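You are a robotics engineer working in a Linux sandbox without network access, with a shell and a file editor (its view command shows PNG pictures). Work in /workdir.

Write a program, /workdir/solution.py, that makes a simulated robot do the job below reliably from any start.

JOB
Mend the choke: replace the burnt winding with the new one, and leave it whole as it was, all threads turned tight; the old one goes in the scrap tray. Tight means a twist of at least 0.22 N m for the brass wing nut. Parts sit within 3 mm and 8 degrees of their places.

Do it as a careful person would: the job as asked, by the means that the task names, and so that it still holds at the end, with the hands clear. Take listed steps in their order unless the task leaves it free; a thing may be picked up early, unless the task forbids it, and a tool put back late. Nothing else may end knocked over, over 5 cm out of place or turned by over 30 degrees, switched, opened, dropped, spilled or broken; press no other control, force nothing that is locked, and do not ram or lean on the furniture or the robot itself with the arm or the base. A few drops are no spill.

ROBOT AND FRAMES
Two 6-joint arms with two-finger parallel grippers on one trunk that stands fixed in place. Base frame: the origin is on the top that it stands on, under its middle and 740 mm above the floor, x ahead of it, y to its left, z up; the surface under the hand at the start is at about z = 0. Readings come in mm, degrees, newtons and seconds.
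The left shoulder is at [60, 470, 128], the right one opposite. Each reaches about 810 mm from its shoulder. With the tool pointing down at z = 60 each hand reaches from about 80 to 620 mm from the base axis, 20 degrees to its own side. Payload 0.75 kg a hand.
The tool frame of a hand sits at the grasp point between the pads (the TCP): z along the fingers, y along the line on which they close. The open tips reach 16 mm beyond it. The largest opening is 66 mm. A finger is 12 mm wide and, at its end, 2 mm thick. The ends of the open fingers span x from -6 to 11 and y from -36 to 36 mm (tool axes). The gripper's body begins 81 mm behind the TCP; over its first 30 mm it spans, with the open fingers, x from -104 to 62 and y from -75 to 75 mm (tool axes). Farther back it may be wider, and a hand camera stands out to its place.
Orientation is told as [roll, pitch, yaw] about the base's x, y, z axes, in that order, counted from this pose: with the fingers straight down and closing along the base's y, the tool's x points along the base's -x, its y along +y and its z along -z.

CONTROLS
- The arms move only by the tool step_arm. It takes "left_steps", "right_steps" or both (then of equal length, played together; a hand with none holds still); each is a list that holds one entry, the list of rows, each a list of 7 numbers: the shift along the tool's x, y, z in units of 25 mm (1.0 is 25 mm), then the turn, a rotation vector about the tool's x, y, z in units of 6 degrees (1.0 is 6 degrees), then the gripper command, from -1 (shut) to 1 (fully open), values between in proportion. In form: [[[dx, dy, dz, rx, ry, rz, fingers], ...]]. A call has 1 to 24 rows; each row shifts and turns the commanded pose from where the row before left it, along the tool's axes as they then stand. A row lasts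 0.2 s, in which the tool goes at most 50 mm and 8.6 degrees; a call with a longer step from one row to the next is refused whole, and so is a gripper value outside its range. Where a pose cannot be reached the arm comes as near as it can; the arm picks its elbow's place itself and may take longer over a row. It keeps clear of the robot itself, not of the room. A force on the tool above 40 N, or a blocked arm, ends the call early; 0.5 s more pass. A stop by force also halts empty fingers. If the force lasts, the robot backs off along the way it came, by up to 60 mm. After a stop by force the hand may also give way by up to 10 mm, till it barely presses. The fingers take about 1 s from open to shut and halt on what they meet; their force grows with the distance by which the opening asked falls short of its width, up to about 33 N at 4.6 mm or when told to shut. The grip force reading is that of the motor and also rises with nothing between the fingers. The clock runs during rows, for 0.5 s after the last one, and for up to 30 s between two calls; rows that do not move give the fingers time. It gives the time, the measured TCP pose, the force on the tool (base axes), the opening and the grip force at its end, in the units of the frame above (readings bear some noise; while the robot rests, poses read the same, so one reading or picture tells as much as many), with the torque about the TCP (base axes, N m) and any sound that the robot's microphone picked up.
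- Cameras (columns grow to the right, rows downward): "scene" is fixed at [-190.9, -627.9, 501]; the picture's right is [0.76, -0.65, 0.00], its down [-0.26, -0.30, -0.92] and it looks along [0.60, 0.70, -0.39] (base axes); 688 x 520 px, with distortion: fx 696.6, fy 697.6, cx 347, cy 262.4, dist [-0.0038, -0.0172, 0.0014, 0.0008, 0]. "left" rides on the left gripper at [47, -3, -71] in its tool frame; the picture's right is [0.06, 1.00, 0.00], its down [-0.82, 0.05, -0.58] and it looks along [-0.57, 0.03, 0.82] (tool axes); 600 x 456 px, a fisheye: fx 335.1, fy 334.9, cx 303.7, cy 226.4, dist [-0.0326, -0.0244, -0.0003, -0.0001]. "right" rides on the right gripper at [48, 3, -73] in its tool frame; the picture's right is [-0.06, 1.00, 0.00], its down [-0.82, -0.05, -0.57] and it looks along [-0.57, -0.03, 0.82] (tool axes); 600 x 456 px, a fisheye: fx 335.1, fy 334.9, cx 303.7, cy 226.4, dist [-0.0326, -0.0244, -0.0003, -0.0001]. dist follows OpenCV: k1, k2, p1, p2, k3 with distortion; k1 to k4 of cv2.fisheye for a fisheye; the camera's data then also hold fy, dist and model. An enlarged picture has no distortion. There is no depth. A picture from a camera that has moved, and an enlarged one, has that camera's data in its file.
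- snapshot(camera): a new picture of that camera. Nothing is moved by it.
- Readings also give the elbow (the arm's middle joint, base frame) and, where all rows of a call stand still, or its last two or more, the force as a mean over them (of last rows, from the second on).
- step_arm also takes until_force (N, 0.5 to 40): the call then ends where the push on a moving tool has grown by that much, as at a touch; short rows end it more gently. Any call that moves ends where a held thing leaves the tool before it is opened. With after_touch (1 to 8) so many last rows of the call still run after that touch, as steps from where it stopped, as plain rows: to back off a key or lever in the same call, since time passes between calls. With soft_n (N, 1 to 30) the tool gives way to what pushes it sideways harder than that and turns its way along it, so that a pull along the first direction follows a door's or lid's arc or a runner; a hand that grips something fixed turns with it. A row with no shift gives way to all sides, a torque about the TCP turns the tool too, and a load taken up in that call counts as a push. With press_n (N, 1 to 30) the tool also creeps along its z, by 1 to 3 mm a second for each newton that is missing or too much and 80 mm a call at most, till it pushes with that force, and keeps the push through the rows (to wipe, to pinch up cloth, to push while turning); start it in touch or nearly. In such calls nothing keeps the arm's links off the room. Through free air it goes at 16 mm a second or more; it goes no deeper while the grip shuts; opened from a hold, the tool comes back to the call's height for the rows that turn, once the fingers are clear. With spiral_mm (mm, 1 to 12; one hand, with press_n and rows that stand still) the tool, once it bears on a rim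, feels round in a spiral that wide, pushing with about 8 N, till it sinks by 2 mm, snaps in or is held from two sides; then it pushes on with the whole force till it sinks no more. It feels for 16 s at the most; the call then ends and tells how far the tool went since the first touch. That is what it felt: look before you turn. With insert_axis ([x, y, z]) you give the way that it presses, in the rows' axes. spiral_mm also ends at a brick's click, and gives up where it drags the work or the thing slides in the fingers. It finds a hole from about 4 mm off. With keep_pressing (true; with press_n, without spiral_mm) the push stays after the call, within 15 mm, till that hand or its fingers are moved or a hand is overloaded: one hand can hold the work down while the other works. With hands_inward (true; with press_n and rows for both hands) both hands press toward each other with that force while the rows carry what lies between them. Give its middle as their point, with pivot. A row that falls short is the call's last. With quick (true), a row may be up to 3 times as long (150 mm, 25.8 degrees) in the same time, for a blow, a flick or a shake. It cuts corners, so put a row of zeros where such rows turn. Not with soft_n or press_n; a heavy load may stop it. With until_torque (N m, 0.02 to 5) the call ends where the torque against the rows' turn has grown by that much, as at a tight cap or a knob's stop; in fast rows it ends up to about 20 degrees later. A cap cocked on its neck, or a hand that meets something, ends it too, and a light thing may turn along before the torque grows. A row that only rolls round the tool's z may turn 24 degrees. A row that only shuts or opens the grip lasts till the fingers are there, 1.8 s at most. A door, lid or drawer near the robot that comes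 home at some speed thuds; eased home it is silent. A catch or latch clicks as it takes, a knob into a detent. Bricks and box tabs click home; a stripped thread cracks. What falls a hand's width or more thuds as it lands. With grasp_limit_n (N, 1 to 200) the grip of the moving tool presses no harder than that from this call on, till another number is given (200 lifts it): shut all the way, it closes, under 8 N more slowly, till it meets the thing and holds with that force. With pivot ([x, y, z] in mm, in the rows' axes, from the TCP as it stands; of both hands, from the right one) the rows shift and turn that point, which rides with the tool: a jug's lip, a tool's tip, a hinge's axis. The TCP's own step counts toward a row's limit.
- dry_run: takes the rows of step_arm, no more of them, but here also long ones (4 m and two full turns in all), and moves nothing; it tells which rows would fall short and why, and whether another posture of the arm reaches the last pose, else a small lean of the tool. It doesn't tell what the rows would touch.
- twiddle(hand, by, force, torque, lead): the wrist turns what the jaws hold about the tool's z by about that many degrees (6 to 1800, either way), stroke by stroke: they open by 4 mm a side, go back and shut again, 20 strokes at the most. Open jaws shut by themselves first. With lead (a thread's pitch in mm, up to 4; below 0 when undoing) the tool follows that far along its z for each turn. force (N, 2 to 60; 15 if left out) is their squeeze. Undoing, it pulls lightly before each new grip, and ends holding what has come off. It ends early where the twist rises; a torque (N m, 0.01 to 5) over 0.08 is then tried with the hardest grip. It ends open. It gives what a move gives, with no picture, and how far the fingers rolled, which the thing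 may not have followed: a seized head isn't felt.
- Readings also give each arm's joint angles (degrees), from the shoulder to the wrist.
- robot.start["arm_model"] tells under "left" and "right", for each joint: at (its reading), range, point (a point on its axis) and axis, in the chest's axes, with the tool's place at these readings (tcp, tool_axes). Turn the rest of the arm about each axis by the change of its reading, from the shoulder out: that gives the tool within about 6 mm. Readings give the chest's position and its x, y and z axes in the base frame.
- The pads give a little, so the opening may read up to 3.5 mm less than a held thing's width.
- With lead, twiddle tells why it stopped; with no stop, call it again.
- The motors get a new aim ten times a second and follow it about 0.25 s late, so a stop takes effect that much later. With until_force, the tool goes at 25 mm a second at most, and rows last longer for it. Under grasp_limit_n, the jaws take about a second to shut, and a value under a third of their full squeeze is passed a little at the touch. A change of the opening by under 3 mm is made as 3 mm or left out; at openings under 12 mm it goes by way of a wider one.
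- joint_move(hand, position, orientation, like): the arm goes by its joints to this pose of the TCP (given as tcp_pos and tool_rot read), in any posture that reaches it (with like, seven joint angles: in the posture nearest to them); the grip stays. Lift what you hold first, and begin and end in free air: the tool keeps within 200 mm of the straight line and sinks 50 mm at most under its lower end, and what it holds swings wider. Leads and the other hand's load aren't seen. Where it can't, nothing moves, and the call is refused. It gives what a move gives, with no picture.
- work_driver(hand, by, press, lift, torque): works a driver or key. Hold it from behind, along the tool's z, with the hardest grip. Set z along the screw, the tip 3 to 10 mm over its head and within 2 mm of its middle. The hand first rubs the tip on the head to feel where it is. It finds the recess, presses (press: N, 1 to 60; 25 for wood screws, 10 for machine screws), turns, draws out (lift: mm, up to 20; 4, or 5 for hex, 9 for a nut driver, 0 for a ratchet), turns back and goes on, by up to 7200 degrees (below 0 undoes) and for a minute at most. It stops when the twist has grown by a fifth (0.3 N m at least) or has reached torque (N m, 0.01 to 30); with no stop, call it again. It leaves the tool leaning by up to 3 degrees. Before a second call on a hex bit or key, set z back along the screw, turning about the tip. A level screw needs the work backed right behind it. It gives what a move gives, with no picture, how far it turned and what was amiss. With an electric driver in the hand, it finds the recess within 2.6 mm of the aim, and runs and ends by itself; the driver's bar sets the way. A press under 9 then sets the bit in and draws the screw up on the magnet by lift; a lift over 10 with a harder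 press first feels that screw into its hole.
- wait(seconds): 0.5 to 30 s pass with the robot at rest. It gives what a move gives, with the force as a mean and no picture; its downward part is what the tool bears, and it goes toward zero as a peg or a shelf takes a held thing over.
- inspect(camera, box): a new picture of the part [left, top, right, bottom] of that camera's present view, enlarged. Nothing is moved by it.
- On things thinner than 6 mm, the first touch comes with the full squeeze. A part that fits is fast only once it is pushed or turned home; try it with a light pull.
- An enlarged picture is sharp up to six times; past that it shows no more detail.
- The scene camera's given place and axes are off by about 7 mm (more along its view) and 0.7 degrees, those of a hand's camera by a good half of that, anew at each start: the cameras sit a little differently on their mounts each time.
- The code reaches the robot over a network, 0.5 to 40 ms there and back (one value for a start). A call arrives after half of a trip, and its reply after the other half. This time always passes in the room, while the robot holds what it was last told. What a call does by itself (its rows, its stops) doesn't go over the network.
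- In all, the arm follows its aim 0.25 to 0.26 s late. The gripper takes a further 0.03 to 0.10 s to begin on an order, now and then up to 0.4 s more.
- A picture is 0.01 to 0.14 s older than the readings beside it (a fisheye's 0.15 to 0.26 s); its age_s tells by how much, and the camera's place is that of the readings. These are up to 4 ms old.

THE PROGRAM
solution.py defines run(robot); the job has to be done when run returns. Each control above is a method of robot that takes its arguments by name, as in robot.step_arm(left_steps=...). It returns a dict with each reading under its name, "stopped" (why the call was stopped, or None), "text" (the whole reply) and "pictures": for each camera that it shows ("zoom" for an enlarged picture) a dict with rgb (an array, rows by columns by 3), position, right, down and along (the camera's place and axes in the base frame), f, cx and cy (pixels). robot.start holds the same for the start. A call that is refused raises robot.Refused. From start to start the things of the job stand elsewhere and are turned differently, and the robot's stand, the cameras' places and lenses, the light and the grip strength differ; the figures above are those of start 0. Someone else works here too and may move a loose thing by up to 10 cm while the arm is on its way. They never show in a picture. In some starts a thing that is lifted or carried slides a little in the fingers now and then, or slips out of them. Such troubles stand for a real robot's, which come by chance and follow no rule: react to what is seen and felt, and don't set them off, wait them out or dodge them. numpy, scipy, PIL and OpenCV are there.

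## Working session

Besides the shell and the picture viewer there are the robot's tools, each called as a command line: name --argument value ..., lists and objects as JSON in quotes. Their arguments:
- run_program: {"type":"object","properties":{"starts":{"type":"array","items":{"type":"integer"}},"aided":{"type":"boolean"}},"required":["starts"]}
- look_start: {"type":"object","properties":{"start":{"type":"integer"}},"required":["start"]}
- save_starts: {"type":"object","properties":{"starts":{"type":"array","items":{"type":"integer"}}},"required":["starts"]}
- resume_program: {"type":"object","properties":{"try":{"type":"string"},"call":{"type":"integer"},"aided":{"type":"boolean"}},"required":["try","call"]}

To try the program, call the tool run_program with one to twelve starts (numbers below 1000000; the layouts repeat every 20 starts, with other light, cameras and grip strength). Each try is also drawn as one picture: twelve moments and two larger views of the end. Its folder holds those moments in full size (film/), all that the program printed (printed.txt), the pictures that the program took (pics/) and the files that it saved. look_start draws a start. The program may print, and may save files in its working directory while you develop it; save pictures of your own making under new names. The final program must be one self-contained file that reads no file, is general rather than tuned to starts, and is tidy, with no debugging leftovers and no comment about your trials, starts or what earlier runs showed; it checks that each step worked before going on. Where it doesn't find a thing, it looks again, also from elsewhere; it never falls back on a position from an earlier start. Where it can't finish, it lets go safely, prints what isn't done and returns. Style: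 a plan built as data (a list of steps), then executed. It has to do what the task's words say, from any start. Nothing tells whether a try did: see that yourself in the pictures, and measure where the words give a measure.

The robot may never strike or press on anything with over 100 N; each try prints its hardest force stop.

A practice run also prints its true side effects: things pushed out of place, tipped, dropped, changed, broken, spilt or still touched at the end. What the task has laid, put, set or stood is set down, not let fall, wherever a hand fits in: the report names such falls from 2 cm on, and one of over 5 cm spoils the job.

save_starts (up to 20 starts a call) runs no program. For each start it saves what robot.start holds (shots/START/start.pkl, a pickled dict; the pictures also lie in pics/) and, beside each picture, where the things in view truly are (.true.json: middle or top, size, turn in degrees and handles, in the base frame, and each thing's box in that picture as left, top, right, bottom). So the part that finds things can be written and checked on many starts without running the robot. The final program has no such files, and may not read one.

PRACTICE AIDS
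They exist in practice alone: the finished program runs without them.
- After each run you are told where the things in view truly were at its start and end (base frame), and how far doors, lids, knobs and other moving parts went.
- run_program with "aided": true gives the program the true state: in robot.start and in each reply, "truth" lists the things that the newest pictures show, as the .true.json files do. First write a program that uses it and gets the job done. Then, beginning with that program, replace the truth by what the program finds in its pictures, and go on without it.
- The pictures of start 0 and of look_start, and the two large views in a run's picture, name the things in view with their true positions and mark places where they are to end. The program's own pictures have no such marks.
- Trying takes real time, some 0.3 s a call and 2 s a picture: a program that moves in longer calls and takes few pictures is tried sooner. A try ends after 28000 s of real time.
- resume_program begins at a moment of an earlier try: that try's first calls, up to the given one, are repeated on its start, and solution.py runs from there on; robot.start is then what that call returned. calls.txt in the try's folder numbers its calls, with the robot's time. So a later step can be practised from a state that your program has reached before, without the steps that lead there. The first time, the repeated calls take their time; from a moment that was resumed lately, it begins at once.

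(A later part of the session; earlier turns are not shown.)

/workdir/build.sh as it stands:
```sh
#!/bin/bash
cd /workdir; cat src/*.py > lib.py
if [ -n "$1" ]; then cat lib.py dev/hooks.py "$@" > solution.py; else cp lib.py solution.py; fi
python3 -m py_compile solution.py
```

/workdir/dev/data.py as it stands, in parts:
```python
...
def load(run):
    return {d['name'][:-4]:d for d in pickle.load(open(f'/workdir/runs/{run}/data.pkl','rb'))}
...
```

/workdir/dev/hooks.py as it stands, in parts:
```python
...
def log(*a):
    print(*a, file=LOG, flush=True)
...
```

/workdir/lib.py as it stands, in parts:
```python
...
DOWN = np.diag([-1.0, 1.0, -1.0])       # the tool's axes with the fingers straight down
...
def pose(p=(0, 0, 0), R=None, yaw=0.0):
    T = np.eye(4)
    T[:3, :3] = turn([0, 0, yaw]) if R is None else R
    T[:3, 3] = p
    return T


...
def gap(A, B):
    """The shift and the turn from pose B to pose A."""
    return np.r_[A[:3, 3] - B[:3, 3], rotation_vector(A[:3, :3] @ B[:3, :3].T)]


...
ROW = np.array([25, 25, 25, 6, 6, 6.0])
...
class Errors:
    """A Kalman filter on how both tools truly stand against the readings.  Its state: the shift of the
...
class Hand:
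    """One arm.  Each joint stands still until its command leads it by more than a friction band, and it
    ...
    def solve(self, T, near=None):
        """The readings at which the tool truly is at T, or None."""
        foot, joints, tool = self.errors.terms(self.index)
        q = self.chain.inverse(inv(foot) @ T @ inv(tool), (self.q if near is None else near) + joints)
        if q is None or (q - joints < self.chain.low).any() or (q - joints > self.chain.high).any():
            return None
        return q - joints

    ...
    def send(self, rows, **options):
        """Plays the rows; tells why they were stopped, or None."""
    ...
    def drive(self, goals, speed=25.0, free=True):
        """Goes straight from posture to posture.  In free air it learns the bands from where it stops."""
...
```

```bash
cd /workdir; ls -la --time-style=full-iso runs/009_start*/arm.pkl | cut -c30-; cat > /tmp/s4.py <<'E'
import sys; sys.path.insert(0,'/workdir/dev')
from data import *
for s in (3,4,6,7):
    A=pickle.load(open(f'/workdir/runs/009_start{s}/arm.pkl','rb'))
    for hand in('left','right'):
        print(s,hand)
        R=[a for a in A if a['hand']==hand]
        e=np.array([a['qc']-a['q'] for a in R]); tau=np.array([-(a['J'][:3].T@a['F']/1000*180/np.pi+a['J'][3:].T@a['M']) for a in R]); k=np.array([a['tag'][0] for a in R])
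        Jz=np.array([a['J'][2] for a in R])
        for j in range(6):
            X=np.c_[tau[:,j],np.eye(7)[k]]; c=np.linalg.lstsq(X,e[:,j],rcond=None)[0]; r=e[:,j]-X@c
            half=[(np.sort(e[k==i,j])[-2]-np.sort(e[k==i,j])[1])/2 for i in range(7)]
            print('  j',j,'deg/Nm %.2f'%c[0],'rms %.3f'%r.std(),'off',c[1:],'half',np.array(half))
    if s==3: print([ (round(Jz[k==i,1].mean(),1),round(Jz[k==i,2].mean(),1)) for i in range(7)], [round(np.mean([a['q'][2] for a in R if a['tag'][0]==i])) for i in range(7)])
E
python3 /tmp/s4.py
```

```text
52 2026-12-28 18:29:58.691403641 +0000 runs/009_start3/arm.pkl
52 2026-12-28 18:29:56.571403552 +0000 runs/009_start4/arm.pkl
52 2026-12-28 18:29:54.195403452 +0000 runs/009_start6/arm.pkl
52 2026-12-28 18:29:57.639403597 +0000 runs/009_start7/arm.pkl
3 left
  j 0 deg/Nm 0.23 rms 0.124 off [0.14 0.07 0.12 0.07 0.03 0.14 0.04] half [0.26 0.19 0.17 0.23 0.16 0.16 0.21]
  j 1 deg/Nm 0.04 rms 0.691 off [-0.44 -1.07 -1.27 -1.65 -2.13 -1.86 -1.41] half [0.82 0.96 1.1  0.64 1.   1.19 1.02]
  j 2 deg/Nm 0.07 rms 0.339 off [-0.28 -0.09  0.05  0.33  1.02  0.48  0.25] half [0.52 0.49 0.55 0.5  0.63 0.55 0.5 ]
  j 3 deg/Nm 0.09 rms 0.125 off [-0.11 -0.1   0.04  0.03  0.12  0.08  0.14] half [0.23 0.13 0.17 0.18 0.17 0.12 0.19]
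  j 4 deg/Nm 0.02 rms 0.242 off [ 0.16  0.05 -0.11 -0.28 -0.55 -0.42 -0.22] half [0.3  0.34 0.34 0.43 0.39 0.39 0.34]
  j 5 deg/Nm 3.01 rms 0.163 off [ 0.09 -0.03  0.04  0.04 -0.07  0.08 -0.  ] half [0.22 0.26 0.28 0.23 0.18 0.29 0.33]
3 right
  j 0 deg/Nm 0.24 rms 0.099 off [ 0.02 -0.02 -0.    0.07 -0.1   0.08  0.05] half [0.22 0.21 0.15 0.2  0.14 0.13 0.13]
  j 1 deg/Nm 0.12 rms 0.803 off [-0.51 -1.06 -1.44 -1.79 -1.86 -2.05 -1.11] half [0.97 1.   1.2  1.24 1.34 1.22 1.22]
  j 2 deg/Nm 0.06 rms 0.485 off [-0.19 -0.02  0.12  0.68  0.38  0.96 -0.09] half [0.49 0.44 0.63 0.87 1.05 1.17 0.5 ]
  j 3 deg/Nm 0.56 rms 0.131 off [-0.09 -0.03  0.1   0.16  0.14  0.06  0.13] half [0.16 0.27 0.19 0.21 0.18 0.32 0.15]
  j 4 deg/Nm 0.03 rms 0.310 off [ 0.08  0.   -0.09 -0.41 -0.37 -0.53 -0.05] half [0.22 0.32 0.36 0.39 0.53 0.82 0.47]
  j 5 deg/Nm 2.03 rms 0.148 off [ 0.02  0.08 -0.06  0.08 -0.07  0.05  0.06] half [0.18 0.19 0.28 0.23 0.22 0.16 0.25]
[(np.float64(-5.2), np.float64(-5.2)), (np.float64(-7.7), np.float64(-5.2)), (np.float64(-7.7), np.float64(-4.8)), (np.float64(-9.6), np.float64(-5.2)), (np.float64(-9.6), np.float64(-5.1)), (np.float64(-10.0), np.float64(-5.2)), (np.float64(-8.7), np.float64(-5.2))] [107, 74, 91, 39, 29, 36, 64]
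4 left
  j 0 deg/Nm 0.20 rms 0.110 off [ 0.    0.01  0.01 -0.01 -0.02  0.02 -0.08] half [0.16 0.17 0.14 0.18 0.17 0.16 0.18]
  j 1 deg/Nm 0.07 rms 0.682 off [-0.49 -1.1  -1.28 -1.83 -2.1  -2.   -1.37] half [0.78 1.04 1.02 0.64 0.97 1.08 1.07]
  j 2 deg/Nm 0.06 rms 0.314 off [-0.2  -0.03 -0.    0.8   1.05  0.77  0.12] half [0.5  0.42 0.39 0.33 0.61 0.53 0.43]
  j 3 deg/Nm 0.30 rms 0.135 off [-0.09 -0.05  0.1   0.09  0.12  0.16  0.18] half [0.17 0.14 0.15 0.23 0.16 0.22 0.26]
  j 4 deg/Nm 0.03 rms 0.227 off [ 0.09 -0.05 -0.01 -0.5  -0.63 -0.47  0.  ] half [0.28 0.23 0.26 0.29 0.45 0.43 0.26]
  j 5 deg/Nm 2.24 rms 0.170 off [ 0.03 -0.07 -0.05  0.02 -0.01  0.04 -0.09] half [0.2  0.22 0.26 0.31 0.19 0.29 0.33]
4 right
  j 0 deg/Nm 0.20 rms 0.108 off [ 0.02  0.01 -0.06 -0.04 -0.05  0.04 -0.02] half [0.18 0.17 0.19 0.18 0.15 0.14 0.15]
  j 1 deg/Nm 0.08 rms 0.757 off [-0.37 -0.86 -1.09 -1.56 -1.52 -1.34 -1.05] half [0.93 0.97 1.15 1.32 1.22 1.14 1.19]
  j 2 deg/Nm 0.06 rms 0.370 off [-0.45 -0.31 -0.22 -0.12  0.02 -0.34 -0.27] half [0.51 0.55 0.59 0.55 0.7  0.79 0.53]
  j 3 deg/Nm 0.30 rms 0.130 off [-0.12 -0.11  0.13  0.11  0.09  0.14  0.06] half [0.24 0.18 0.15 0.15 0.18 0.22 0.21]
  j 4 deg/Nm 0.04 rms 0.240 off [ 0.15  0.04 -0.02 -0.1  -0.15  0.1   0.08] half [0.26 0.31 0.33 0.42 0.44 0.4  0.22]
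  j 5 deg/Nm 1.98 rms 0.152 off [-0.    0.11 -0.08 -0.04  0.01  0.06  0.01] half [0.26 0.22 0.21 0.24 0.25 0.21 0.27]
6 left
  j 0 deg/Nm 0.23 rms 0.137 off [ 0.05  0.09  0.05 -0.   -0.02  0.05 -0.03] half [0.27 0.26 0.19 0.15 0.11 0.21 0.18]
  j 1 deg/Nm 0.17 rms 0.664 off [-0.44 -0.95 -0.98 -1.72 -1.72 -1.53 -1.33] half [0.95 1.03 1.01 0.77 0.92 1.31 1.09]
  j 2 deg/Nm 0.05 rms 0.448 off [-0.35 -0.3  -0.26  0.67  0.29 -0.32 -0.11] half [0.35 0.46 0.53 0.65 1.09 0.79 0.53]
  j 3 deg/Nm 0.07 rms 0.147 off [-0.03  0.01  0.22  0.16  0.24  0.21  0.28] half [0.24 0.17 0.23 0.22 0.19 0.2  0.25]
  j 4 deg/Nm 0.04 rms 0.286 off [ 0.21  0.09  0.02 -0.5  -0.3   0.01 -0.06] half [0.3  0.39 0.28 0.38 0.66 0.51 0.31]
  j 5 deg/Nm 1.71 rms 0.169 off [-0.03  0.08 -0.09  0.    0.02  0.07 -0.04] half [0.2  0.31 0.23 0.3  0.2  0.28 0.26]
6 right
  j 0 deg/Nm 0.15 rms 0.121 off [ 0.07  0.06 -0.01 -0.09 -0.07  0.03 -0.  ] half [0.21 0.23 0.19 0.21 0.16 0.15 0.14]
  j 1 deg/Nm 0.23 rms 0.760 off [-0.47 -0.78 -0.86 -1.75 -1.61 -1.67 -1.22] half [1.03 1.05 1.11 1.3  1.62 1.14 1.32]
  j 2 deg/Nm 0.01 rms 0.548 off [-0.34 -0.28 -0.27  0.26  0.71  0.1   0.08] half [0.53 0.43 0.52 0.51 1.52 0.85 0.54]
  j 3 deg/Nm 0.42 rms 0.150 off [-0.1  -0.09  0.09  0.18  0.14  0.15  0.11] half [0.26 0.26 0.15 0.31 0.25 0.24 0.19]
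  j 4 deg/Nm 0.07 rms 0.296 off [ 0.07 -0.04 -0.02 -0.35 -0.42 -0.19 -0.34] half [0.28 0.3  0.35 0.38 0.78 0.52 0.4 ]
  j 5 deg/Nm 1.77 rms 0.177 off [ 0.17  0.09  0.03 -0.09  0.02  0.03 -0.02] half [0.27 0.32 0.23 0.3  0.29 0.22 0.25]
7 left
  j 0 deg/Nm 0.28 rms 0.131 off [ 0.11 -0.01 -0.   -0.03  0.03  0.1  -0.01] half [0.23 0.23 0.21 0.2  0.21 0.19 0.16]
  j 1 deg/Nm 0.09 rms 0.652 off [-0.49 -1.06 -1.11 -1.64 -1.47 -1.67 -1.28] half [0.78 0.98 1.05 0.64 0.95 0.97 0.89]
  j 2 deg/Nm 0.02 rms 0.376 off [-0.27 -0.03 -0.3   0.4   0.35  0.07 -0.01] half [0.41 0.43 0.44 0.47 0.56 0.64 0.74]
  j 3 deg/Nm 0.19 rms 0.141 off [-0.02  0.03  0.23  0.15  0.2   0.19  0.21] half [0.24 0.18 0.16 0.23 0.24 0.17 0.19]
  j 4 deg/Nm 0.07 rms 0.236 off [ 0.1  -0.13  0.07 -0.4  -0.34 -0.17 -0.13] half [0.26 0.34 0.25 0.42 0.48 0.5  0.4 ]
  j 5 deg/Nm 2.47 rms 0.181 off [ 0.03 -0.04 -0.01 -0.01  0.03  0.06 -0.06] half [0.18 0.29 0.27 0.31 0.26 0.27 0.46]
7 right
  j 0 deg/Nm 0.23 rms 0.130 off [ 0.02 -0.07  0.03 -0.06 -0.01  0.09  0.06] half [0.21 0.18 0.17 0.2  0.21 0.17 0.23]
  j 1 deg/Nm 0.02 rms 0.786 off [-0.54 -0.88 -1.25 -1.65 -1.9  -1.97 -1.42] half [1.   0.98 1.04 1.36 1.52 1.1  1.04]
  j 2 deg/Nm 0.07 rms 0.414 off [-0.28 -0.26 -0.12  0.12  0.36  0.28  0.13] half [0.5  0.7  0.59 0.87 0.93 0.42 0.64]
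  j 3 deg/Nm 0.52 rms 0.143 off [-0.03  0.03  0.19  0.19  0.27  0.24  0.18] half [0.29 0.23 0.18 0.34 0.24 0.19 0.16]
  j 4 deg/Nm 0.03 rms 0.263 off [ 0.03  0.11  0.03 -0.16 -0.29 -0.29 -0.29] half [0.28 0.41 0.33 0.55 0.54 0.42 0.28]
  j 5 deg/Nm 2.59 rms 0.172 off [ 0.03  0.05  0.04 -0.08  0.1   0.07 -0.05] half [0.29 0.26 0.21 0.29 0.25 0.26 0.27]
```

```bash
cd /workdir && sed -n '20,23p' runs/009_start3/calls.txt | cut -c1-400; cat > /tmp/s5.py <<'E'
import sys; sys.path.insert(0,'/workdir/dev')
from data import *
A=pickle.load(open(f'/workdir/runs/009_start3/arm.pkl','rb'))
for hand,kk in(('right',1),('right',4)):
    R=[a for a in A if a['hand']==hand and a['tag'][0]==kk]; b=R[0]['qc']
    for p,a in zip(R,R[1:]):
        print('cmd',a['qc']-b,'q',a['q']-b,'raw-q',(a['raw']-a['q'])[1:3],'tau',(a['J'][:3].T@a['F']/1000*180/np.pi+a['J'][3:].T@a['M']))
    print()
E
python3 /tmp/s5.py
```

```text
20 28.8 s step_arm
21 29.9 s step_arm
22 33.1 s step_arm
23 34.2 s step_arm
cmd [-0.01  0.2  -0.13  0.15  0.15 -0.07] q [-0.08  1.29 -0.21  0.09  0.17 -0.13] raw-q [-0.04 -0.01] tau [-0.26 -0.04 -0.54 -0.11 -0.33 -0.01]
cmd [-0.46  0.97 -0.68 -0.2   0.11  0.6 ] q [-0.2   1.3  -0.22 -0.24  0.12  0.46] raw-q [0.05 0.  ] tau [-0.06  0.96  2.53  0.09  1.68  0.01]
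cmd [-0.2  -0.11  0.33  0.22 -0.4   0.11] q [-0.27  1.23  0.2   0.14 -0.37  0.13] raw-q [ 0.01 -0.02] tau [-0.08 -0.55 -2.66 -0.06 -1.64  0.04]
cmd [ 0.01  0.17 -0.3  -0.13  0.2   0.12] q [-0.25  1.24  0.17  0.16 -0.02 -0.06] raw-q [0.01 0.  ] tau [-0.38  1.62  2.37 -0.19  0.83  0.02]
cmd [ 0.33  1.56  1.2  -0.13  0.36  0.17] q [ 0.31  1.65  1.08 -0.2   0.02  0.16] raw-q [-0. -0.] tau [-0.26 -1.02 -0.17 -0.13  0.26 -0.02]
cmd [ 0.06  0.65 -0.47  0.43 -0.13 -0.42] q [ 0.3   1.63 -0.15  0.18  0.02 -0.34] raw-q [0.02 0.02] tau [ 0.14  1.78  2.98 -0.03  1.42  0.  ]
cmd [-0.15  0.15 -0.21  0.16 -0.13 -0.07] q [ 0.02  1.64 -0.2   0.19  0.01 -0.33] raw-q [ 0.01 -0.02] tau [-0.09  0.78  1.34 -0.08  0.61  0.  ]
cmd [ 0.48  0.07  1.1   0.34 -0.53 -0.34] q [ 0.43  1.62  0.83  0.18 -0.59 -0.33] raw-q [0.03 0.04] tau [-0.08 -0.71 -3.07 -0.05 -1.9  -0.03]
cmd [-0.11  1.37 -0.43 -0.04 -0.03 -0.21] q [ 0.02  1.62  0.14  0.19 -0.32 -0.33] raw-q [0.03 0.04] tau [ 0.22  1.32  3.48  0.09  1.93 -0.02]
cmd [ 0.09 -0.48 -0.21  0.12  0.05  0.  ] q [ 0.05  1.6  -0.01  0.19 -0.1  -0.36] raw-q [ 0.05 -0.01] tau [-0.    1.91  0.68  0.02 -0.66 -0.02]
cmd [-0.13 -1.33 -0.11  0.58  0.13  0.09] q [-0.05  1.21 -0.18  0.51  0.34 -0.06] raw-q [ 0.04 -0.04] tau [ 0.04  1.81  0.98 -0.03 -0.4   0.03]
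cmd [ 0.49  1.39  1.3   0.54  0.23 -0.23] q [ 0.38  1.44  1.07  0.46  0.3  -0.15] raw-q [0.01 0.01] tau [-0.35 -1.25 -0.64 -0.19  0.1   0.02]
cmd [ 0.04 -0.16  0.24 -0.13 -0.02  0.12] q [-0.    1.43  0.36  0.07  0.31 -0.18] raw-q [0.02 0.01] tau [-0.16  1.8   2.28  0.01  0.85  0.01]
cmd [-0.05  0.36 -1.04 -0.26  0.64  0.19] q [-0.06  1.47 -0.59 -0.26  0.52  0.14] raw-q [-0.02 -0.04] tau [-0.21  1.69  2.55 -0.01  1.08 -0.04]
cmd [-0.14  0.06  0.71  0.34  0.46 -0.25] q [-0.05  1.44  0.27  0.1   0.52 -0.16] raw-q [0.01 0.01] tau [ 0.19 -0.86 -2.83  0.04 -1.74  0.02]
cmd [-0.08  0.15  0.02  0.02 -0.12 -0.07] q [-0.05  1.42  0.09  0.1   0.33 -0.22] raw-q [ 0.03 -0.01] tau [ 0.2   1.39  2.56  0.08  1.45 -0.02]
cmd [ 0.25 -0.51  0.67 -0.54  0.63 -0.35] q [ 0.07  1.39  0.27 -0.25  0.31 -0.35] raw-q [0.06 0.01] tau [-0.1  -0.93 -3.31  0.03 -2.3   0.01]
cmd [-0.02  1.52 -0.64 -0.33  0.68  0.49] q [ 0.07  1.62 -0.22 -0.25  0.6   0.55] raw-q [ 0.03 -0.01] tau [0.2  1.28 3.77 0.07 2.33 0.  ]

cmd [ 0.02  0.16 -0.07  0.09  0.01  0.17] q [ 0.04  2.23 -1.73 -0.02  0.97  0.13] raw-q [0.01 0.03] tau [-0.21  2.52  3.2  -0.1   2.53  0.01]
cmd [ 0.35 -1.26 -1.03  0.42  0.15  0.57] q [ 0.3   2.13 -2.02  0.04  0.87  0.42] raw-q [0.02 0.02] tau [-0.42  2.66  0.97 -0.2  -0.58  0.01]
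cmd [-0.06 -1.15 -1.2   0.32 -0.58  0.17] q [ 0.07  1.9  -2.03  0.13 -0.2   0.26] raw-q [0.04 0.03] tau [ 0.03 -2.04 -4.29  0.02 -4.43  0.01]
cmd [ 0.02  0.26  0.35 -0.09 -0.01  0.09] q [ 0.05  1.86  0.68 -0.18  0.07  0.22] raw-q [-0.01  0.02] tau [-0.26  2.38  2.4  -0.01  1.42 -0.02]
cmd [-0.3  -1.47 -0.94  0.52  0.41 -0.36] q [-0.06  1.76 -2.09  0.17  1.1  -0.25] raw-q [-0.02 -0.02] tau [ 0.47 -1.49 -3.87  0.16 -4.26 -0.01]
cmd [-0.48  0.5  -0.46 -0.33 -0.42 -0.03] q [-0.3   1.46 -0.5  -0.33 -0.   -0.07] raw-q [-0.01 -0.01] tau [ 0.08 -2.69 -2.96  0.08 -2.01 -0.01]
cmd [-0.05  0.48  0.05  0.14  0.18  0.14] q [-0.03  1.46  0.11 -0.22  0.09  0.32] raw-q [-0.02 -0.02] tau [-0.34 -0.47 -0.58 -0.17 -0.54 -0.02]
cmd [-0.    0.3   0.09 -0.58  0.62 -0.42] q [-0.02  1.45  0.11 -0.48  0.7  -0.06] raw-q [-0.01 -0.01] tau [-0.43  1.27  0.97 -0.08  0.32  0.04]
cmd [0.05 0.66 0.74 0.05 0.19 0.39] q [ 0.1   1.45  1.29 -0.14  0.09  0.44] raw-q [-0.01  0.01] tau [-0.15 -2.04 -2.8  -0.12 -2.18  0.02]
cmd [ 0.04  0.18  0.28 -0.15  0.01 -0.17] q [ 0.09  1.44  0.69 -0.23  0.09  0.03] raw-q [0. 0.] tau [0.27 2.01 2.08 0.17 1.33 0.01]
cmd [-0.35 -1.7   0.95 -0.2   0.03  0.34] q [-0.26  1.23  0.68 -0.25  0.19  0.05] raw-q [0.01 0.01] tau [-0.09  1.08 -1.1  -0.05 -2.28  0.03]
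cmd [ 0.19  1.53 -0.03  0.24  0.51 -0.47] q [ 0.12  1.22  0.98 -0.06 -0.01 -0.18] raw-q [0.03 0.02] tau [ 0.02 -0.78 -0.16 -0.06  0.39  0.03]
cmd [-0.01 -0.44  0.04 -0.07  0.14 -0.01] q [ 0.12  1.3   0.01 -0.14  0.34  0.11] raw-q [ 0.04 -0.01] tau [-0.18 -1.8  -3.23  0.03 -2.99 -0.02]
cmd [-0.34  1.34 -0.19 -0.58 -0.32 -0.14] q [-0.04  1.95 -0.71 -0.66  0.28  0.02] raw-q [-0.01  0.  ] tau [ 0.19  0.54  1.82  0.1   2.2  -0.01]
cmd [-0.47 -1.3  -0.53 -0.19 -0.09 -0.24] q [-0.31  1.94 -2.04 -0.25  0.86 -0.03] raw-q [0.01 0.03] tau [-0.27  2.62  2.02 -0.14  0.83  0.04]
cmd [-0.05 -0.04 -0.12  0.09  0.12 -0.17] q [-0.08  1.9  -0.96 -0.25  0.65 -0.1 ] raw-q [0.04 0.05] tau [-0.55 -1.72 -2.81 -0.17 -2.52  0.01]
cmd [-0.34 -1.43 -0.38 -0.17  0.35  0.28] q [-0.11  1.84 -1.08 -0.25  0.83  0.13] raw-q [-0.   -0.03] tau [ 0.34  3.36  1.78  0.11 -0.08 -0.01]
cmd [ 0.38  0.66  0.25  0.59  0.2  -0.13] q [ 0.34  1.85 -1.3   0.34  1.   -0.03] raw-q [-0.   -0.01] tau [-0.53 -2.51 -2.14 -0.22 -1.04  0.03]
```

```bash
cd /workdir && cat > /tmp/s6.py <<'E'
import sys; sys.path.insert(0,'/workdir/dev')
from data import *
R=[]
for s in (3,4,6,7):
    A=pickle.load(open(f'/workdir/runs/009_start{s}/arm.pkl','rb'))
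    for p,a in zip(A,A[1:]):
        if a['tag'][1]!='in': a['dq']=a['q']-p['q']; a['dc']=a['qc']-p['qc']; a['e']=a['qc']-a['q']; a['s']=s; a['sg']=1 if a['hand']=='left' else -1; R.append(a)
for j in range(6):
  for ks in ((0,1,2),(3,4,5)):
    M=[a for a in R if abs(a['dq'][j])>.15 and a['tag'][0] in ks]
    grp=sorted({(a['s'],a['hand'],a['tag'][0]) for a in M}); G=np.array([[ (a['s'],a['hand'],a['tag'][0])==g for g in grp] for a in M],float)
    y=np.array([a['e'][j] for a in M]); d=np.array([np.sign(a['dq'][j]) for a in M]); dc=np.array([a['dc'] for a in M])
    X=np.c_[d,G]; c=np.linalg.lstsq(X,y,rcond=None)[0]; r=y-X@c
    X2=np.c_[d,dc,G]; c2=np.linalg.lstsq(X2,y,rcond=None)[0]; r2=y-X2@c2
    print(j,ks,len(M),'band %.2f rms %.2f'%(c[0],r.std()),'ac %.2f'%np.corrcoef(r[1:],r[:-1])[0,1],'| with dc',c2[:7],'rms %.2f'%r2.std())
# same commands in different starts: is the noise the same?
for j in (0,2,5):
  E={s:np.array([a['e'][j] for a in R if a['s']==s]) for s in (3,4,6,7)}; print(j,np.corrcoef([E[s] for s in E])[0])
E
python3 /tmp/s6.py; python3 - <<'E'
import pickle
s=pickle.load(open('/workdir/shots/3/start.pkl','rb')); print(s['text'][:1500])
E
```

```text
0 (0, 1, 2) 173 band 0.11 rms 0.09 ac -0.06 | with dc [ 0.05  0.15 -0.   -0.   -0.02  0.    0.01] rms 0.08
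0 (3, 4, 5) 149 band 0.12 rms 0.06 ac -0.12 | with dc [ 0.1   0.06  0.    0.01 -0.01 -0.01 -0.  ] rms 0.06
1 (0, 1, 2) 153 band 0.91 rms 0.19 ac -0.22 | with dc [ 0.91  0.03  0.01  0.02 -0.    0.07 -0.02] rms 0.18
1 (3, 4, 5) 79 band 0.89 rms 0.59 ac -0.28 | with dc [ 0.47 -0.18  0.39  0.12 -0.18  0.24  0.09] rms 0.36
2 (0, 1, 2) 220 band 0.36 rms 0.19 ac 0.19 | with dc [ 0.29  0.03 -0.03  0.06 -0.03 -0.08 -0.04] rms 0.18
2 (3, 4, 5) 327 band -0.09 rms 0.53 ac 0.30 | with dc [-0.26  0.2  -0.08  0.32 -0.   -0.02 -0.01] rms 0.49
3 (0, 1, 2) 212 band 0.07 rms 0.11 ac -0.06 | with dc [-0.03 -0.01 -0.01 -0.01  0.21 -0.02 -0.03] rms 0.10
3 (3, 4, 5) 258 band 0.09 rms 0.13 ac -0.05 | with dc [-0.03  0.01  0.   -0.01  0.25 -0.04  0.02] rms 0.11
4 (0, 1, 2) 184 band 0.10 rms 0.16 ac 0.04 | with dc [-0.04  0.02  0.02 -0.01  0.01  0.33 -0.02] rms 0.13
4 (3, 4, 5) 324 band -0.09 rms 0.32 ac 0.17 | with dc [-0.17 -0.07  0.04 -0.    0.02  0.34  0.03] rms 0.30
5 (0, 1, 2) 205 band 0.07 rms 0.15 ac -0.06 | with dc [-0.05 -0.05  0.02  0.02 -0.01  0.    0.28] rms 0.13
5 (3, 4, 5) 196 band 0.12 rms 0.13 ac -0.14 | with dc [-0.   -0.04  0.    0.01 -0.    0.02  0.25] rms 0.12
0 [1.   0.72 0.66 0.69]
2 [1.   0.45 0.28 0.43]
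5 [1.   0.52 0.51 0.55]
t: 0.0
left_tcp_pos: [259.2, 131.1, 300.7]
left_tool_rot: [0.6, 0.3, 0.0]
left_force: [-0.4, -0.6, -0.7]
left_wrist_torque: [-0.05, 0.0, -0.01]
left_gripper_width: 65.9
left_grasp_force: 0.0
left_joint angles: [59.6, 9.5, 0.0, 63.7, 0.0, 107.5, 59.5]
left_elbow: [115.0, 376.8, 414.1]
right_tcp_pos: [331.3, -125.5, 256.6]
right_tool_rot: [-0.6, 0.5, 0.0]
right_force: [-0.1, 0.4, 0.2]
right_wrist_torque: [-0.02, -0.04, 0.01]
right_gripper_width: 65.9
right_grasp_force: 0.1
right_joint angles: [51.8, 17.6, 0.0, 60.9, 0.1, 102.3, 51.7]
right_elbow: [151.1, -354.1, 396.0]
chest position: [0.1, -0.0, 127.9]
chest axes: [[1.0, -0.0002, 0.0], [0.0002, 1.0, 0.0], [0.0, 0.0, 1.0]]
```

```bash
cd /workdir && cat > dev/t5.py <<'E'
def run(robot):
    E=Errors(); H=[Hand(robot,n,E) for n in('left','right')]
    for h in H: h.drive([h.solve(pose([260,330*h.side,240],DOWN))],free=False)
    h=H[1]; a=76; d=550
    p=np.array([60+d*math.cos(math.radians(a)),h.side*(470-d*math.sin(math.radians(a))),165])
    h.drive([h.solve(pose(p,DOWN))],free=False); q0=h.q.copy(); T0=h.told
    Z=[0]*6+[1]
    def go(tag,rows,n):
        for i in range(n):
            h.send(rows); log(tag,h.q-q0,gap(h.told,T0))
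    r=lambda *v:[*(np.array(v)/ROW),1]
    go('still',[Z],5)
    go('tiny',[r(0,.01,0,0,0,0),r(0,-.01,0,0,0,0)],8)
    go('tiny+still',[r(0,.01,0,0,0,0),r(0,-.01,0,0,0,0),Z,Z,Z],8)
    go('1mm',[r(0,1,0,0,0,0),r(0,-1,0,0,0,0)],8)
    go('5mm',[r(0,5,0,0,0,0),Z,r(0,-5,0,0,0,0)],8)
    go('5mm+still',[r(0,5,0,0,0,0),Z,r(0,-5,0,0,0,0),Z,Z,Z],8)
    go('5mm slow',[r(0,5,0,0,0,0),Z]+[r(0,-.5,0,0,0,0)]*10,8)
    go('5mm tail',[r(0,5,0,0,0,0),Z,r(0,-4.9,0,0,0,0),r(0,-.09,0,0,0,0),r(0,-.01,0,0,0,0)],8)
    go('z25',[r(0,0,25,0,0,0),Z,r(0,0,-25,0,0,0),Z],8)
    go('creep y',[r(0,.2,0,0,0,0)],16)
E
./build.sh dev/t5.py
```

```text
(no output)
```

run_program --starts '[3]' --aided true

```text
start 3: the program ran to its end; ended at 125 s after 88 calls; force stops 0; side effects: none; picture: runs/010_start3/film.png
truly, at the start (base frame, mm): winding middle [370.0, 122.0, 49.0], turned -90.0 degrees; winding middle [472.0, 128.0, 23.0], turned 161.0 degrees; winding middle [370.0, 18.0, 49.0], turned -90.0 degrees; laminated iron yoke middle [370.0, 70.0, 85.0], turned -90.0 degrees; clamp bar middle [370.0, 70.0, 101.0], turned -90.0 degrees; white insulating bush middle [370.0, 156.0, 109.0], turned -90.0 degrees; white insulating bush middle [370.0, -16.0, 109.0], turned -90.0 degrees; brass wing nut middle [370.0, 156.0, 124.0], turned -90.0 degrees; brass wing nut middle [370.0, -16.0, 124.0], turned -90.0 degrees; burnt winding middle [370.0, 70.0, 49.0], turned -90.0 degrees; scrap tray top [430.0, -200.0, 4.0], turned -90.0 degrees; scrap tray middle [430.0, -200.0, 16.0], turned -90.0 degrees; choke core middle [370.0, 70.0, 64.0], turned -90.0 degrees
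truly, at the end (base frame, mm): winding middle [370.0, 122.0, 49.0], turned -90.0 degrees; winding middle [472.0, 128.0, 23.0], turned 161.0 degrees; winding middle [370.0, 18.0, 49.0], turned -90.0 degrees; laminated iron yoke middle [370.0, 70.0, 85.0], turned -90.0 degrees; clamp bar middle [370.0, 70.0, 101.0], turned -90.0 degrees; white insulating bush middle [370.0, 156.0, 109.0], turned -90.0 degrees; white insulating bush middle [370.0, -16.0, 109.0], turned -90.0 degrees; brass wing nut middle [370.0, 156.0, 124.0], turned -90.0 degrees; brass wing nut middle [370.0, -16.0, 124.0], turned -90.0 degrees; burnt winding middle [370.0, 70.0, 49.0], turned -90.0 degrees; scrap tray top [430.0, -200.0, 4.0], turned -90.0 degrees; choke core middle [370.0, 70.0, 64.0], turned -90.0 degrees; scrap tray middle [430.0, -200.0, 16.0], turned -90.0 degrees
```

```bash
cat /workdir/runs/010_start3/log.txt | grep -v drive
```

```text
still [ 0.    0.01  1.14 -0.1  -0.76  0.03] [ 0.3  0.  -5.9 -0.4  0.  -0.1]
still [ 0.   -0.04  1.16 -0.1  -0.76  0.03] [ 0.3  0.  -5.5 -0.4  0.  -0.1]
still [-0.   -0.05  1.15 -0.09 -0.77  0.03] [ 0.3  0.  -5.4 -0.3  0.  -0.1]
still [-0.   -0.07  1.15 -0.09 -0.76  0.03] [ 0.3 -0.1 -5.2 -0.3  0.  -0.1]
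still [-0.   -0.08  1.15 -0.09 -0.75  0.03] [ 0.3 -0.1 -5.1 -0.3  0.  -0.1]
tiny [ 0.01 -0.09  1.14 -0.09 -0.75  0.03] [ 0.2 -0.1 -4.9 -0.3  0.  -0.1]
tiny [ 0.01 -0.11  1.14 -0.09 -0.74  0.03] [ 0.2 -0.1 -4.7 -0.3  0.  -0.1]
tiny [ 0.01 -0.16  1.16 -0.09 -0.74  0.04] [ 0.1 -0.1 -4.3 -0.3  0.  -0.1]
tiny [ 0.01 -0.17  1.15 -0.08 -0.75  0.04] [ 0.1 -0.1 -4.2 -0.2  0.  -0.1]
tiny [ 0.01 -0.19  1.14 -0.08 -0.75 -0.  ] [ 0.1 -0.1 -4.  -0.2  0.   0. ]
tiny [ 0.03 -0.2   1.14 -0.11 -0.75 -0.  ] [ 0.1 -0.1 -3.8 -0.2 -0.1  0. ]
tiny [ 0.04 -0.21  1.14 -0.11 -0.74  0.01] [-0.1 -0.1 -3.7 -0.2 -0.1  0. ]
tiny [ 0.04 -0.23  1.13 -0.11 -0.73  0.01] [-0.1 -0.1 -3.5 -0.2 -0.1  0. ]
tiny+still [ 0.04 -0.27  1.15 -0.1  -0.76  0.01] [-0.1 -0.1 -3.3 -0.1 -0.1  0. ]
tiny+still [ 0.01 -0.3   1.15 -0.11 -0.74 -0.01] [ 0.2 -0.3 -3.  -0.1 -0.1  0. ]
tiny+still [ 0.03 -0.31  1.15 -0.17 -0.73 -0.01] [ 0.2 -0.3 -2.8 -0.1 -0.1  0. ]
tiny+still [ 0.03 -0.35  1.17 -0.17 -0.74 -0.01] [ 0.2 -0.3 -2.6 -0.1 -0.1  0. ]
tiny+still [ 0.06 -0.35  1.16 -0.15 -0.77  0.01] [-0.2 -0.1 -2.6 -0.  -0.1  0. ]
tiny+still [ 0.06 -0.36  1.15 -0.15 -0.76  0.01] [-0.2 -0.1 -2.4 -0.  -0.1  0. ]
tiny+still [ 0.06 -0.38  1.15 -0.15 -0.76  0.01] [-0.2 -0.1 -2.2 -0.  -0.1  0. ]
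tiny+still [ 0.06 -0.42  1.14 -0.15 -0.73  0.01] [-0.2 -0.2 -1.7 -0.  -0.1  0. ]
1mm [ 0.06 -0.43  1.42 -0.16 -0.86  0.01] [-0.2 -0.4 -3.  -0.1 -0.1  0. ]
1mm [ 0.06 -0.45  1.07 -0.15 -0.64  0.01] [-0.2 -0.4 -1.1 -0.  -0.1  0. ]
1mm [ 0.05 -0.47  1.53 -0.17 -0.88  0.  ] [-0.1 -0.5 -3.2 -0.2 -0.1  0. ]
1mm [ 0.05 -0.48  1.72 -0.17 -1.08  0.  ] [ 0.  -0.3 -4.1 -0.2 -0.1  0. ]
1mm [ 0.05 -0.49  1.53 -0.16 -0.96  0.  ] [ 0.  -0.3 -3.  -0.1 -0.1  0. ]
1mm [ 0.04 -0.51  1.73 -0.17 -1.05  0.  ] [ 0.  -0.5 -3.9 -0.2 -0.1  0. ]
1mm [ 0.04 -0.53  1.81 -0.17 -1.07 -0.  ] [ 0.  -0.6 -4.1 -0.2 -0.1  0. ]
1mm [ 0.03 -0.56  1.88 -0.17 -1.12  0.03] [ 0.1 -0.7 -4.1 -0.2 -0.1 -0.1]
5mm [ 0.04  0.56  1.21 -0.17 -0.76  0.04] [  0.2   0.1 -11.5  -1.    0.1  -0.1]
5mm [ 0.03  0.76  1.06 -0.17 -0.77  0.03] [  0.4   0.5 -12.7  -1.    0.1  -0.1]
5mm [ 0.03  0.83  0.93 -0.17 -0.7  -0.01] [  0.4   0.6 -12.7  -1.    0.1   0. ]
5mm [ 0.04  0.52  1.52 -0.17 -0.99 -0.  ] [  0.2   0.2 -12.7  -1.    0.1   0. ]
5mm [ 0.04  0.76  0.85 -0.17 -0.58 -0.  ] [  0.3   0.4 -11.6  -1.    0.1   0. ]
5mm [ 0.08  0.75  0.93 -0.19 -0.61  0.01] [  0.    0.4 -12.   -1.    0.1   0. ]
5mm [ 0.07  0.25  1.94 -0.19 -1.18  0.01] [ -0.1  -0.1 -12.2  -1.    0.1   0. ]
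5mm [ 0.07  0.21  1.94 -0.19 -1.15  0.01] [ -0.1  -0.3 -11.9  -1.    0.1   0. ]
5mm+still [ 0.09  0.57  1.13 -0.17 -0.75  0.02] [ -0.2   0.3 -11.2  -0.9   0.1   0. ]
5mm+still [ 0.09  0.29  1.52 -0.21 -0.88  0.01] [ -0.2  -0.2 -10.5  -0.9  -0.    0. ]
5mm+still [ 0.08  0.23  1.74 -0.21 -1.07  0.01] [ -0.1  -0.1 -11.   -0.9  -0.    0. ]
5mm+still [ 0.07  0.34  1.45 -0.21 -0.87  0.01] [  0.   -0.1 -10.6  -0.9  -0.    0. ]
5mm+still [ 0.07  0.14  1.95 -0.22 -1.17  0.01] [  0.   -0.3 -11.2  -0.9  -0.    0. ]
5mm+still [ 0.09  0.33  1.33 -0.21 -0.77  0.01] [-0.2 -0.1 -9.9 -0.9 -0.   0. ]
5mm+still [ 0.05  0.3   1.55 -0.2  -0.94 -0.  ] [  0.1  -0.2 -10.8  -0.9  -0.    0. ]
5mm+still [ 0.04  0.34  1.34 -0.2  -0.78  0.03] [  0.2  -0.2 -10.1  -0.9   0.   -0.1]
5mm slow [ 0.04 -0.07  2.42 -0.2  -1.41  0.03] [  0.1  -0.6 -11.6  -0.9   0.   -0.1]
5mm slow [ 0.08  0.6   1.01 -0.21 -0.69  0.01] [  0.1   0.4 -10.9  -0.9  -0.    0. ]
5mm slow [ 0.07  0.52  1.11 -0.21 -0.71  0.01] [  0.1   0.2 -10.6  -0.9  -0.    0. ]
5mm slow [ 0.07  0.41  1.41 -0.22 -0.89  0.01] [  0.1   0.1 -11.1  -0.9  -0.    0. ]
5mm slow [ 0.08  0.27  1.7  -0.21 -1.08  0.01] [  0.    0.1 -11.2  -0.9  -0.    0. ]
5mm slow [ 0.06  0.85  0.56 -0.19 -0.44  0.  ] [  0.2   0.6 -11.   -1.    0.1   0. ]
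5mm slow [ 0.07  0.45  1.41 -0.21 -0.96  0.01] [  0.1   0.3 -11.5  -0.9  -0.    0. ]
5mm slow [ 0.07  0.43  1.44 -0.21 -0.97  0.01] [  0.1   0.3 -11.4  -0.9  -0.    0. ]
5mm tail [ 0.07  0.12  2.14 -0.21 -1.36  0.01] [  0.   -0.1 -12.   -0.9  -0.    0. ]
5mm tail [ 0.07  0.1   2.12 -0.22 -1.28  0.01] [  0.   -0.3 -11.7  -0.9  -0.    0. ]
5mm tail [ 0.07 -0.03  2.42 -0.22 -1.46  0.  ] [  0.   -0.5 -12.   -0.9  -0.    0. ]
5mm tail [ 0.09  0.42  1.44 -0.21 -0.96  0.01] [ -0.1   0.3 -11.4  -0.9  -0.    0. ]
5mm tail [ 0.08  0.32  1.63 -0.21 -1.07  0.01] [  0.    0.2 -11.4  -0.9  -0.    0. ]
5mm tail [ 0.07  0.67  0.94 -0.2  -0.63  0.05] [  0.    0.3 -11.2  -1.    0.   -0.1]
5mm tail [ 0.05 -0.14  2.67 -0.19 -1.56  0.04] [ -0.1  -0.8 -12.2  -0.9   0.   -0.1]
5mm tail [ 0.05  0.34  1.57 -0.2  -1.03  0.04] [  0.2   0.1 -11.2  -0.9   0.   -0.1]
z25 [ 0.05 -1.37  2.9  -0.19 -1.53  0.04] [-0.3 -1.8 -1.5 -0.  -0.2 -0.1]
z25 [-0.04 -1.86  3.35 -0.19 -1.78 -0.06] [ 0.4 -2.5  0.9  0.3 -0.3 -0.1]
z25 [-0.09 -2.05  2.75 -0.2  -1.49 -0.08] [ 1.  -2.4  5.7  0.8 -0.4 -0.1]
z25 [-0.09 -2.08  3.84 -0.21 -2.06 -0.08] [ 0.9 -2.9  0.5  0.3 -0.3 -0.1]
z25 [-0.1  -1.8   1.93 -0.2  -1.36 -0.08] [ 1.4 -1.   7.5  1.2 -0.5 -0.1]
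z25 [-0.1  -1.79  3.29 -0.18 -2.12 -0.08] [ 1.3 -1.2  0.5  0.6 -0.3 -0.1]
z25 [-0.08 -1.84  2.85 -0.2  -1.77 -0.07] [ 1.1 -1.5  3.2  0.7 -0.4 -0.1]
z25 [-0.08 -2.13  4.5  -0.18 -2.48 -0.07] [ 0.7 -2.9 -2.4  0.1 -0.2 -0.1]
creep y [-0.08 -2.12  4.43 -0.18 -2.44 -0.07] [ 0.7 -2.9 -2.1  0.1 -0.2 -0.1]
creep y [-0.09 -2.11  3.25 -0.21 -1.83 -0.08] [ 1.  -2.5  3.8  0.7 -0.4 -0.1]
creep y [-0.07 -2.09  2.24 -0.2  -1.34 -0.07] [ 0.9 -1.8  8.8  1.1 -0.5 -0.1]
creep y [-0.07 -1.8   1.53 -0.19 -1.05 -0.07] [ 1.1 -1.1  9.6  1.2 -0.5 -0.1]
creep y [-0.07 -1.8   1.52 -0.19 -1.06 -0.07] [ 1.1 -1.   9.6  1.2 -0.5 -0.1]
creep y [-0.07 -1.46  0.94 -0.19 -0.77 -0.07] [ 1.2 -0.6  9.3  1.2 -0.5 -0.1]
creep y [-0.07 -1.45  0.92 -0.19 -0.72 -0.07] [ 1.2 -0.7  9.3  1.2 -0.5 -0.1]
creep y [-0.07 -1.41  0.82 -0.19 -0.67 -0.07] [ 1.2 -0.7  9.4  1.2 -0.5 -0.1]
creep y [-0.07 -1.4   0.81 -0.19 -0.68 -0.07] [ 1.2 -0.6  9.4  1.2 -0.5 -0.1]
creep y [-0.08 -0.82 -0.38 -0.19 -0.06 -0.07] [ 1.4  0.   9.8  1.2 -0.5 -0.1]
creep y [-0.08 -0.78 -0.47 -0.19  0.02 -0.07] [ 1.4  0.   9.9  1.2 -0.5 -0.1]
creep y [-0.07 -0.78 -0.48 -0.19  0.   -0.07] [ 1.4  0.1  9.9  1.2 -0.5 -0.1]
creep y [-0.05 -0.76 -0.47 -0.21  0.   -0.07] [ 1.3  0.1  9.7  1.2 -0.5 -0.1]
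creep y [-0.05 -0.75 -0.47 -0.21 -0.   -0.1 ] [ 1.3  0.1  9.5  1.2 -0.5  0. ]
creep y [-0.02 -0.28 -1.47 -0.21  0.51 -0.09] [ 1.1  0.7 10.   1.2 -0.5  0. ]
creep y [-0.02 -0.24 -1.54 -0.2   0.53 -0.09] [ 1.1  0.8 10.   1.2 -0.5  0. ]
```

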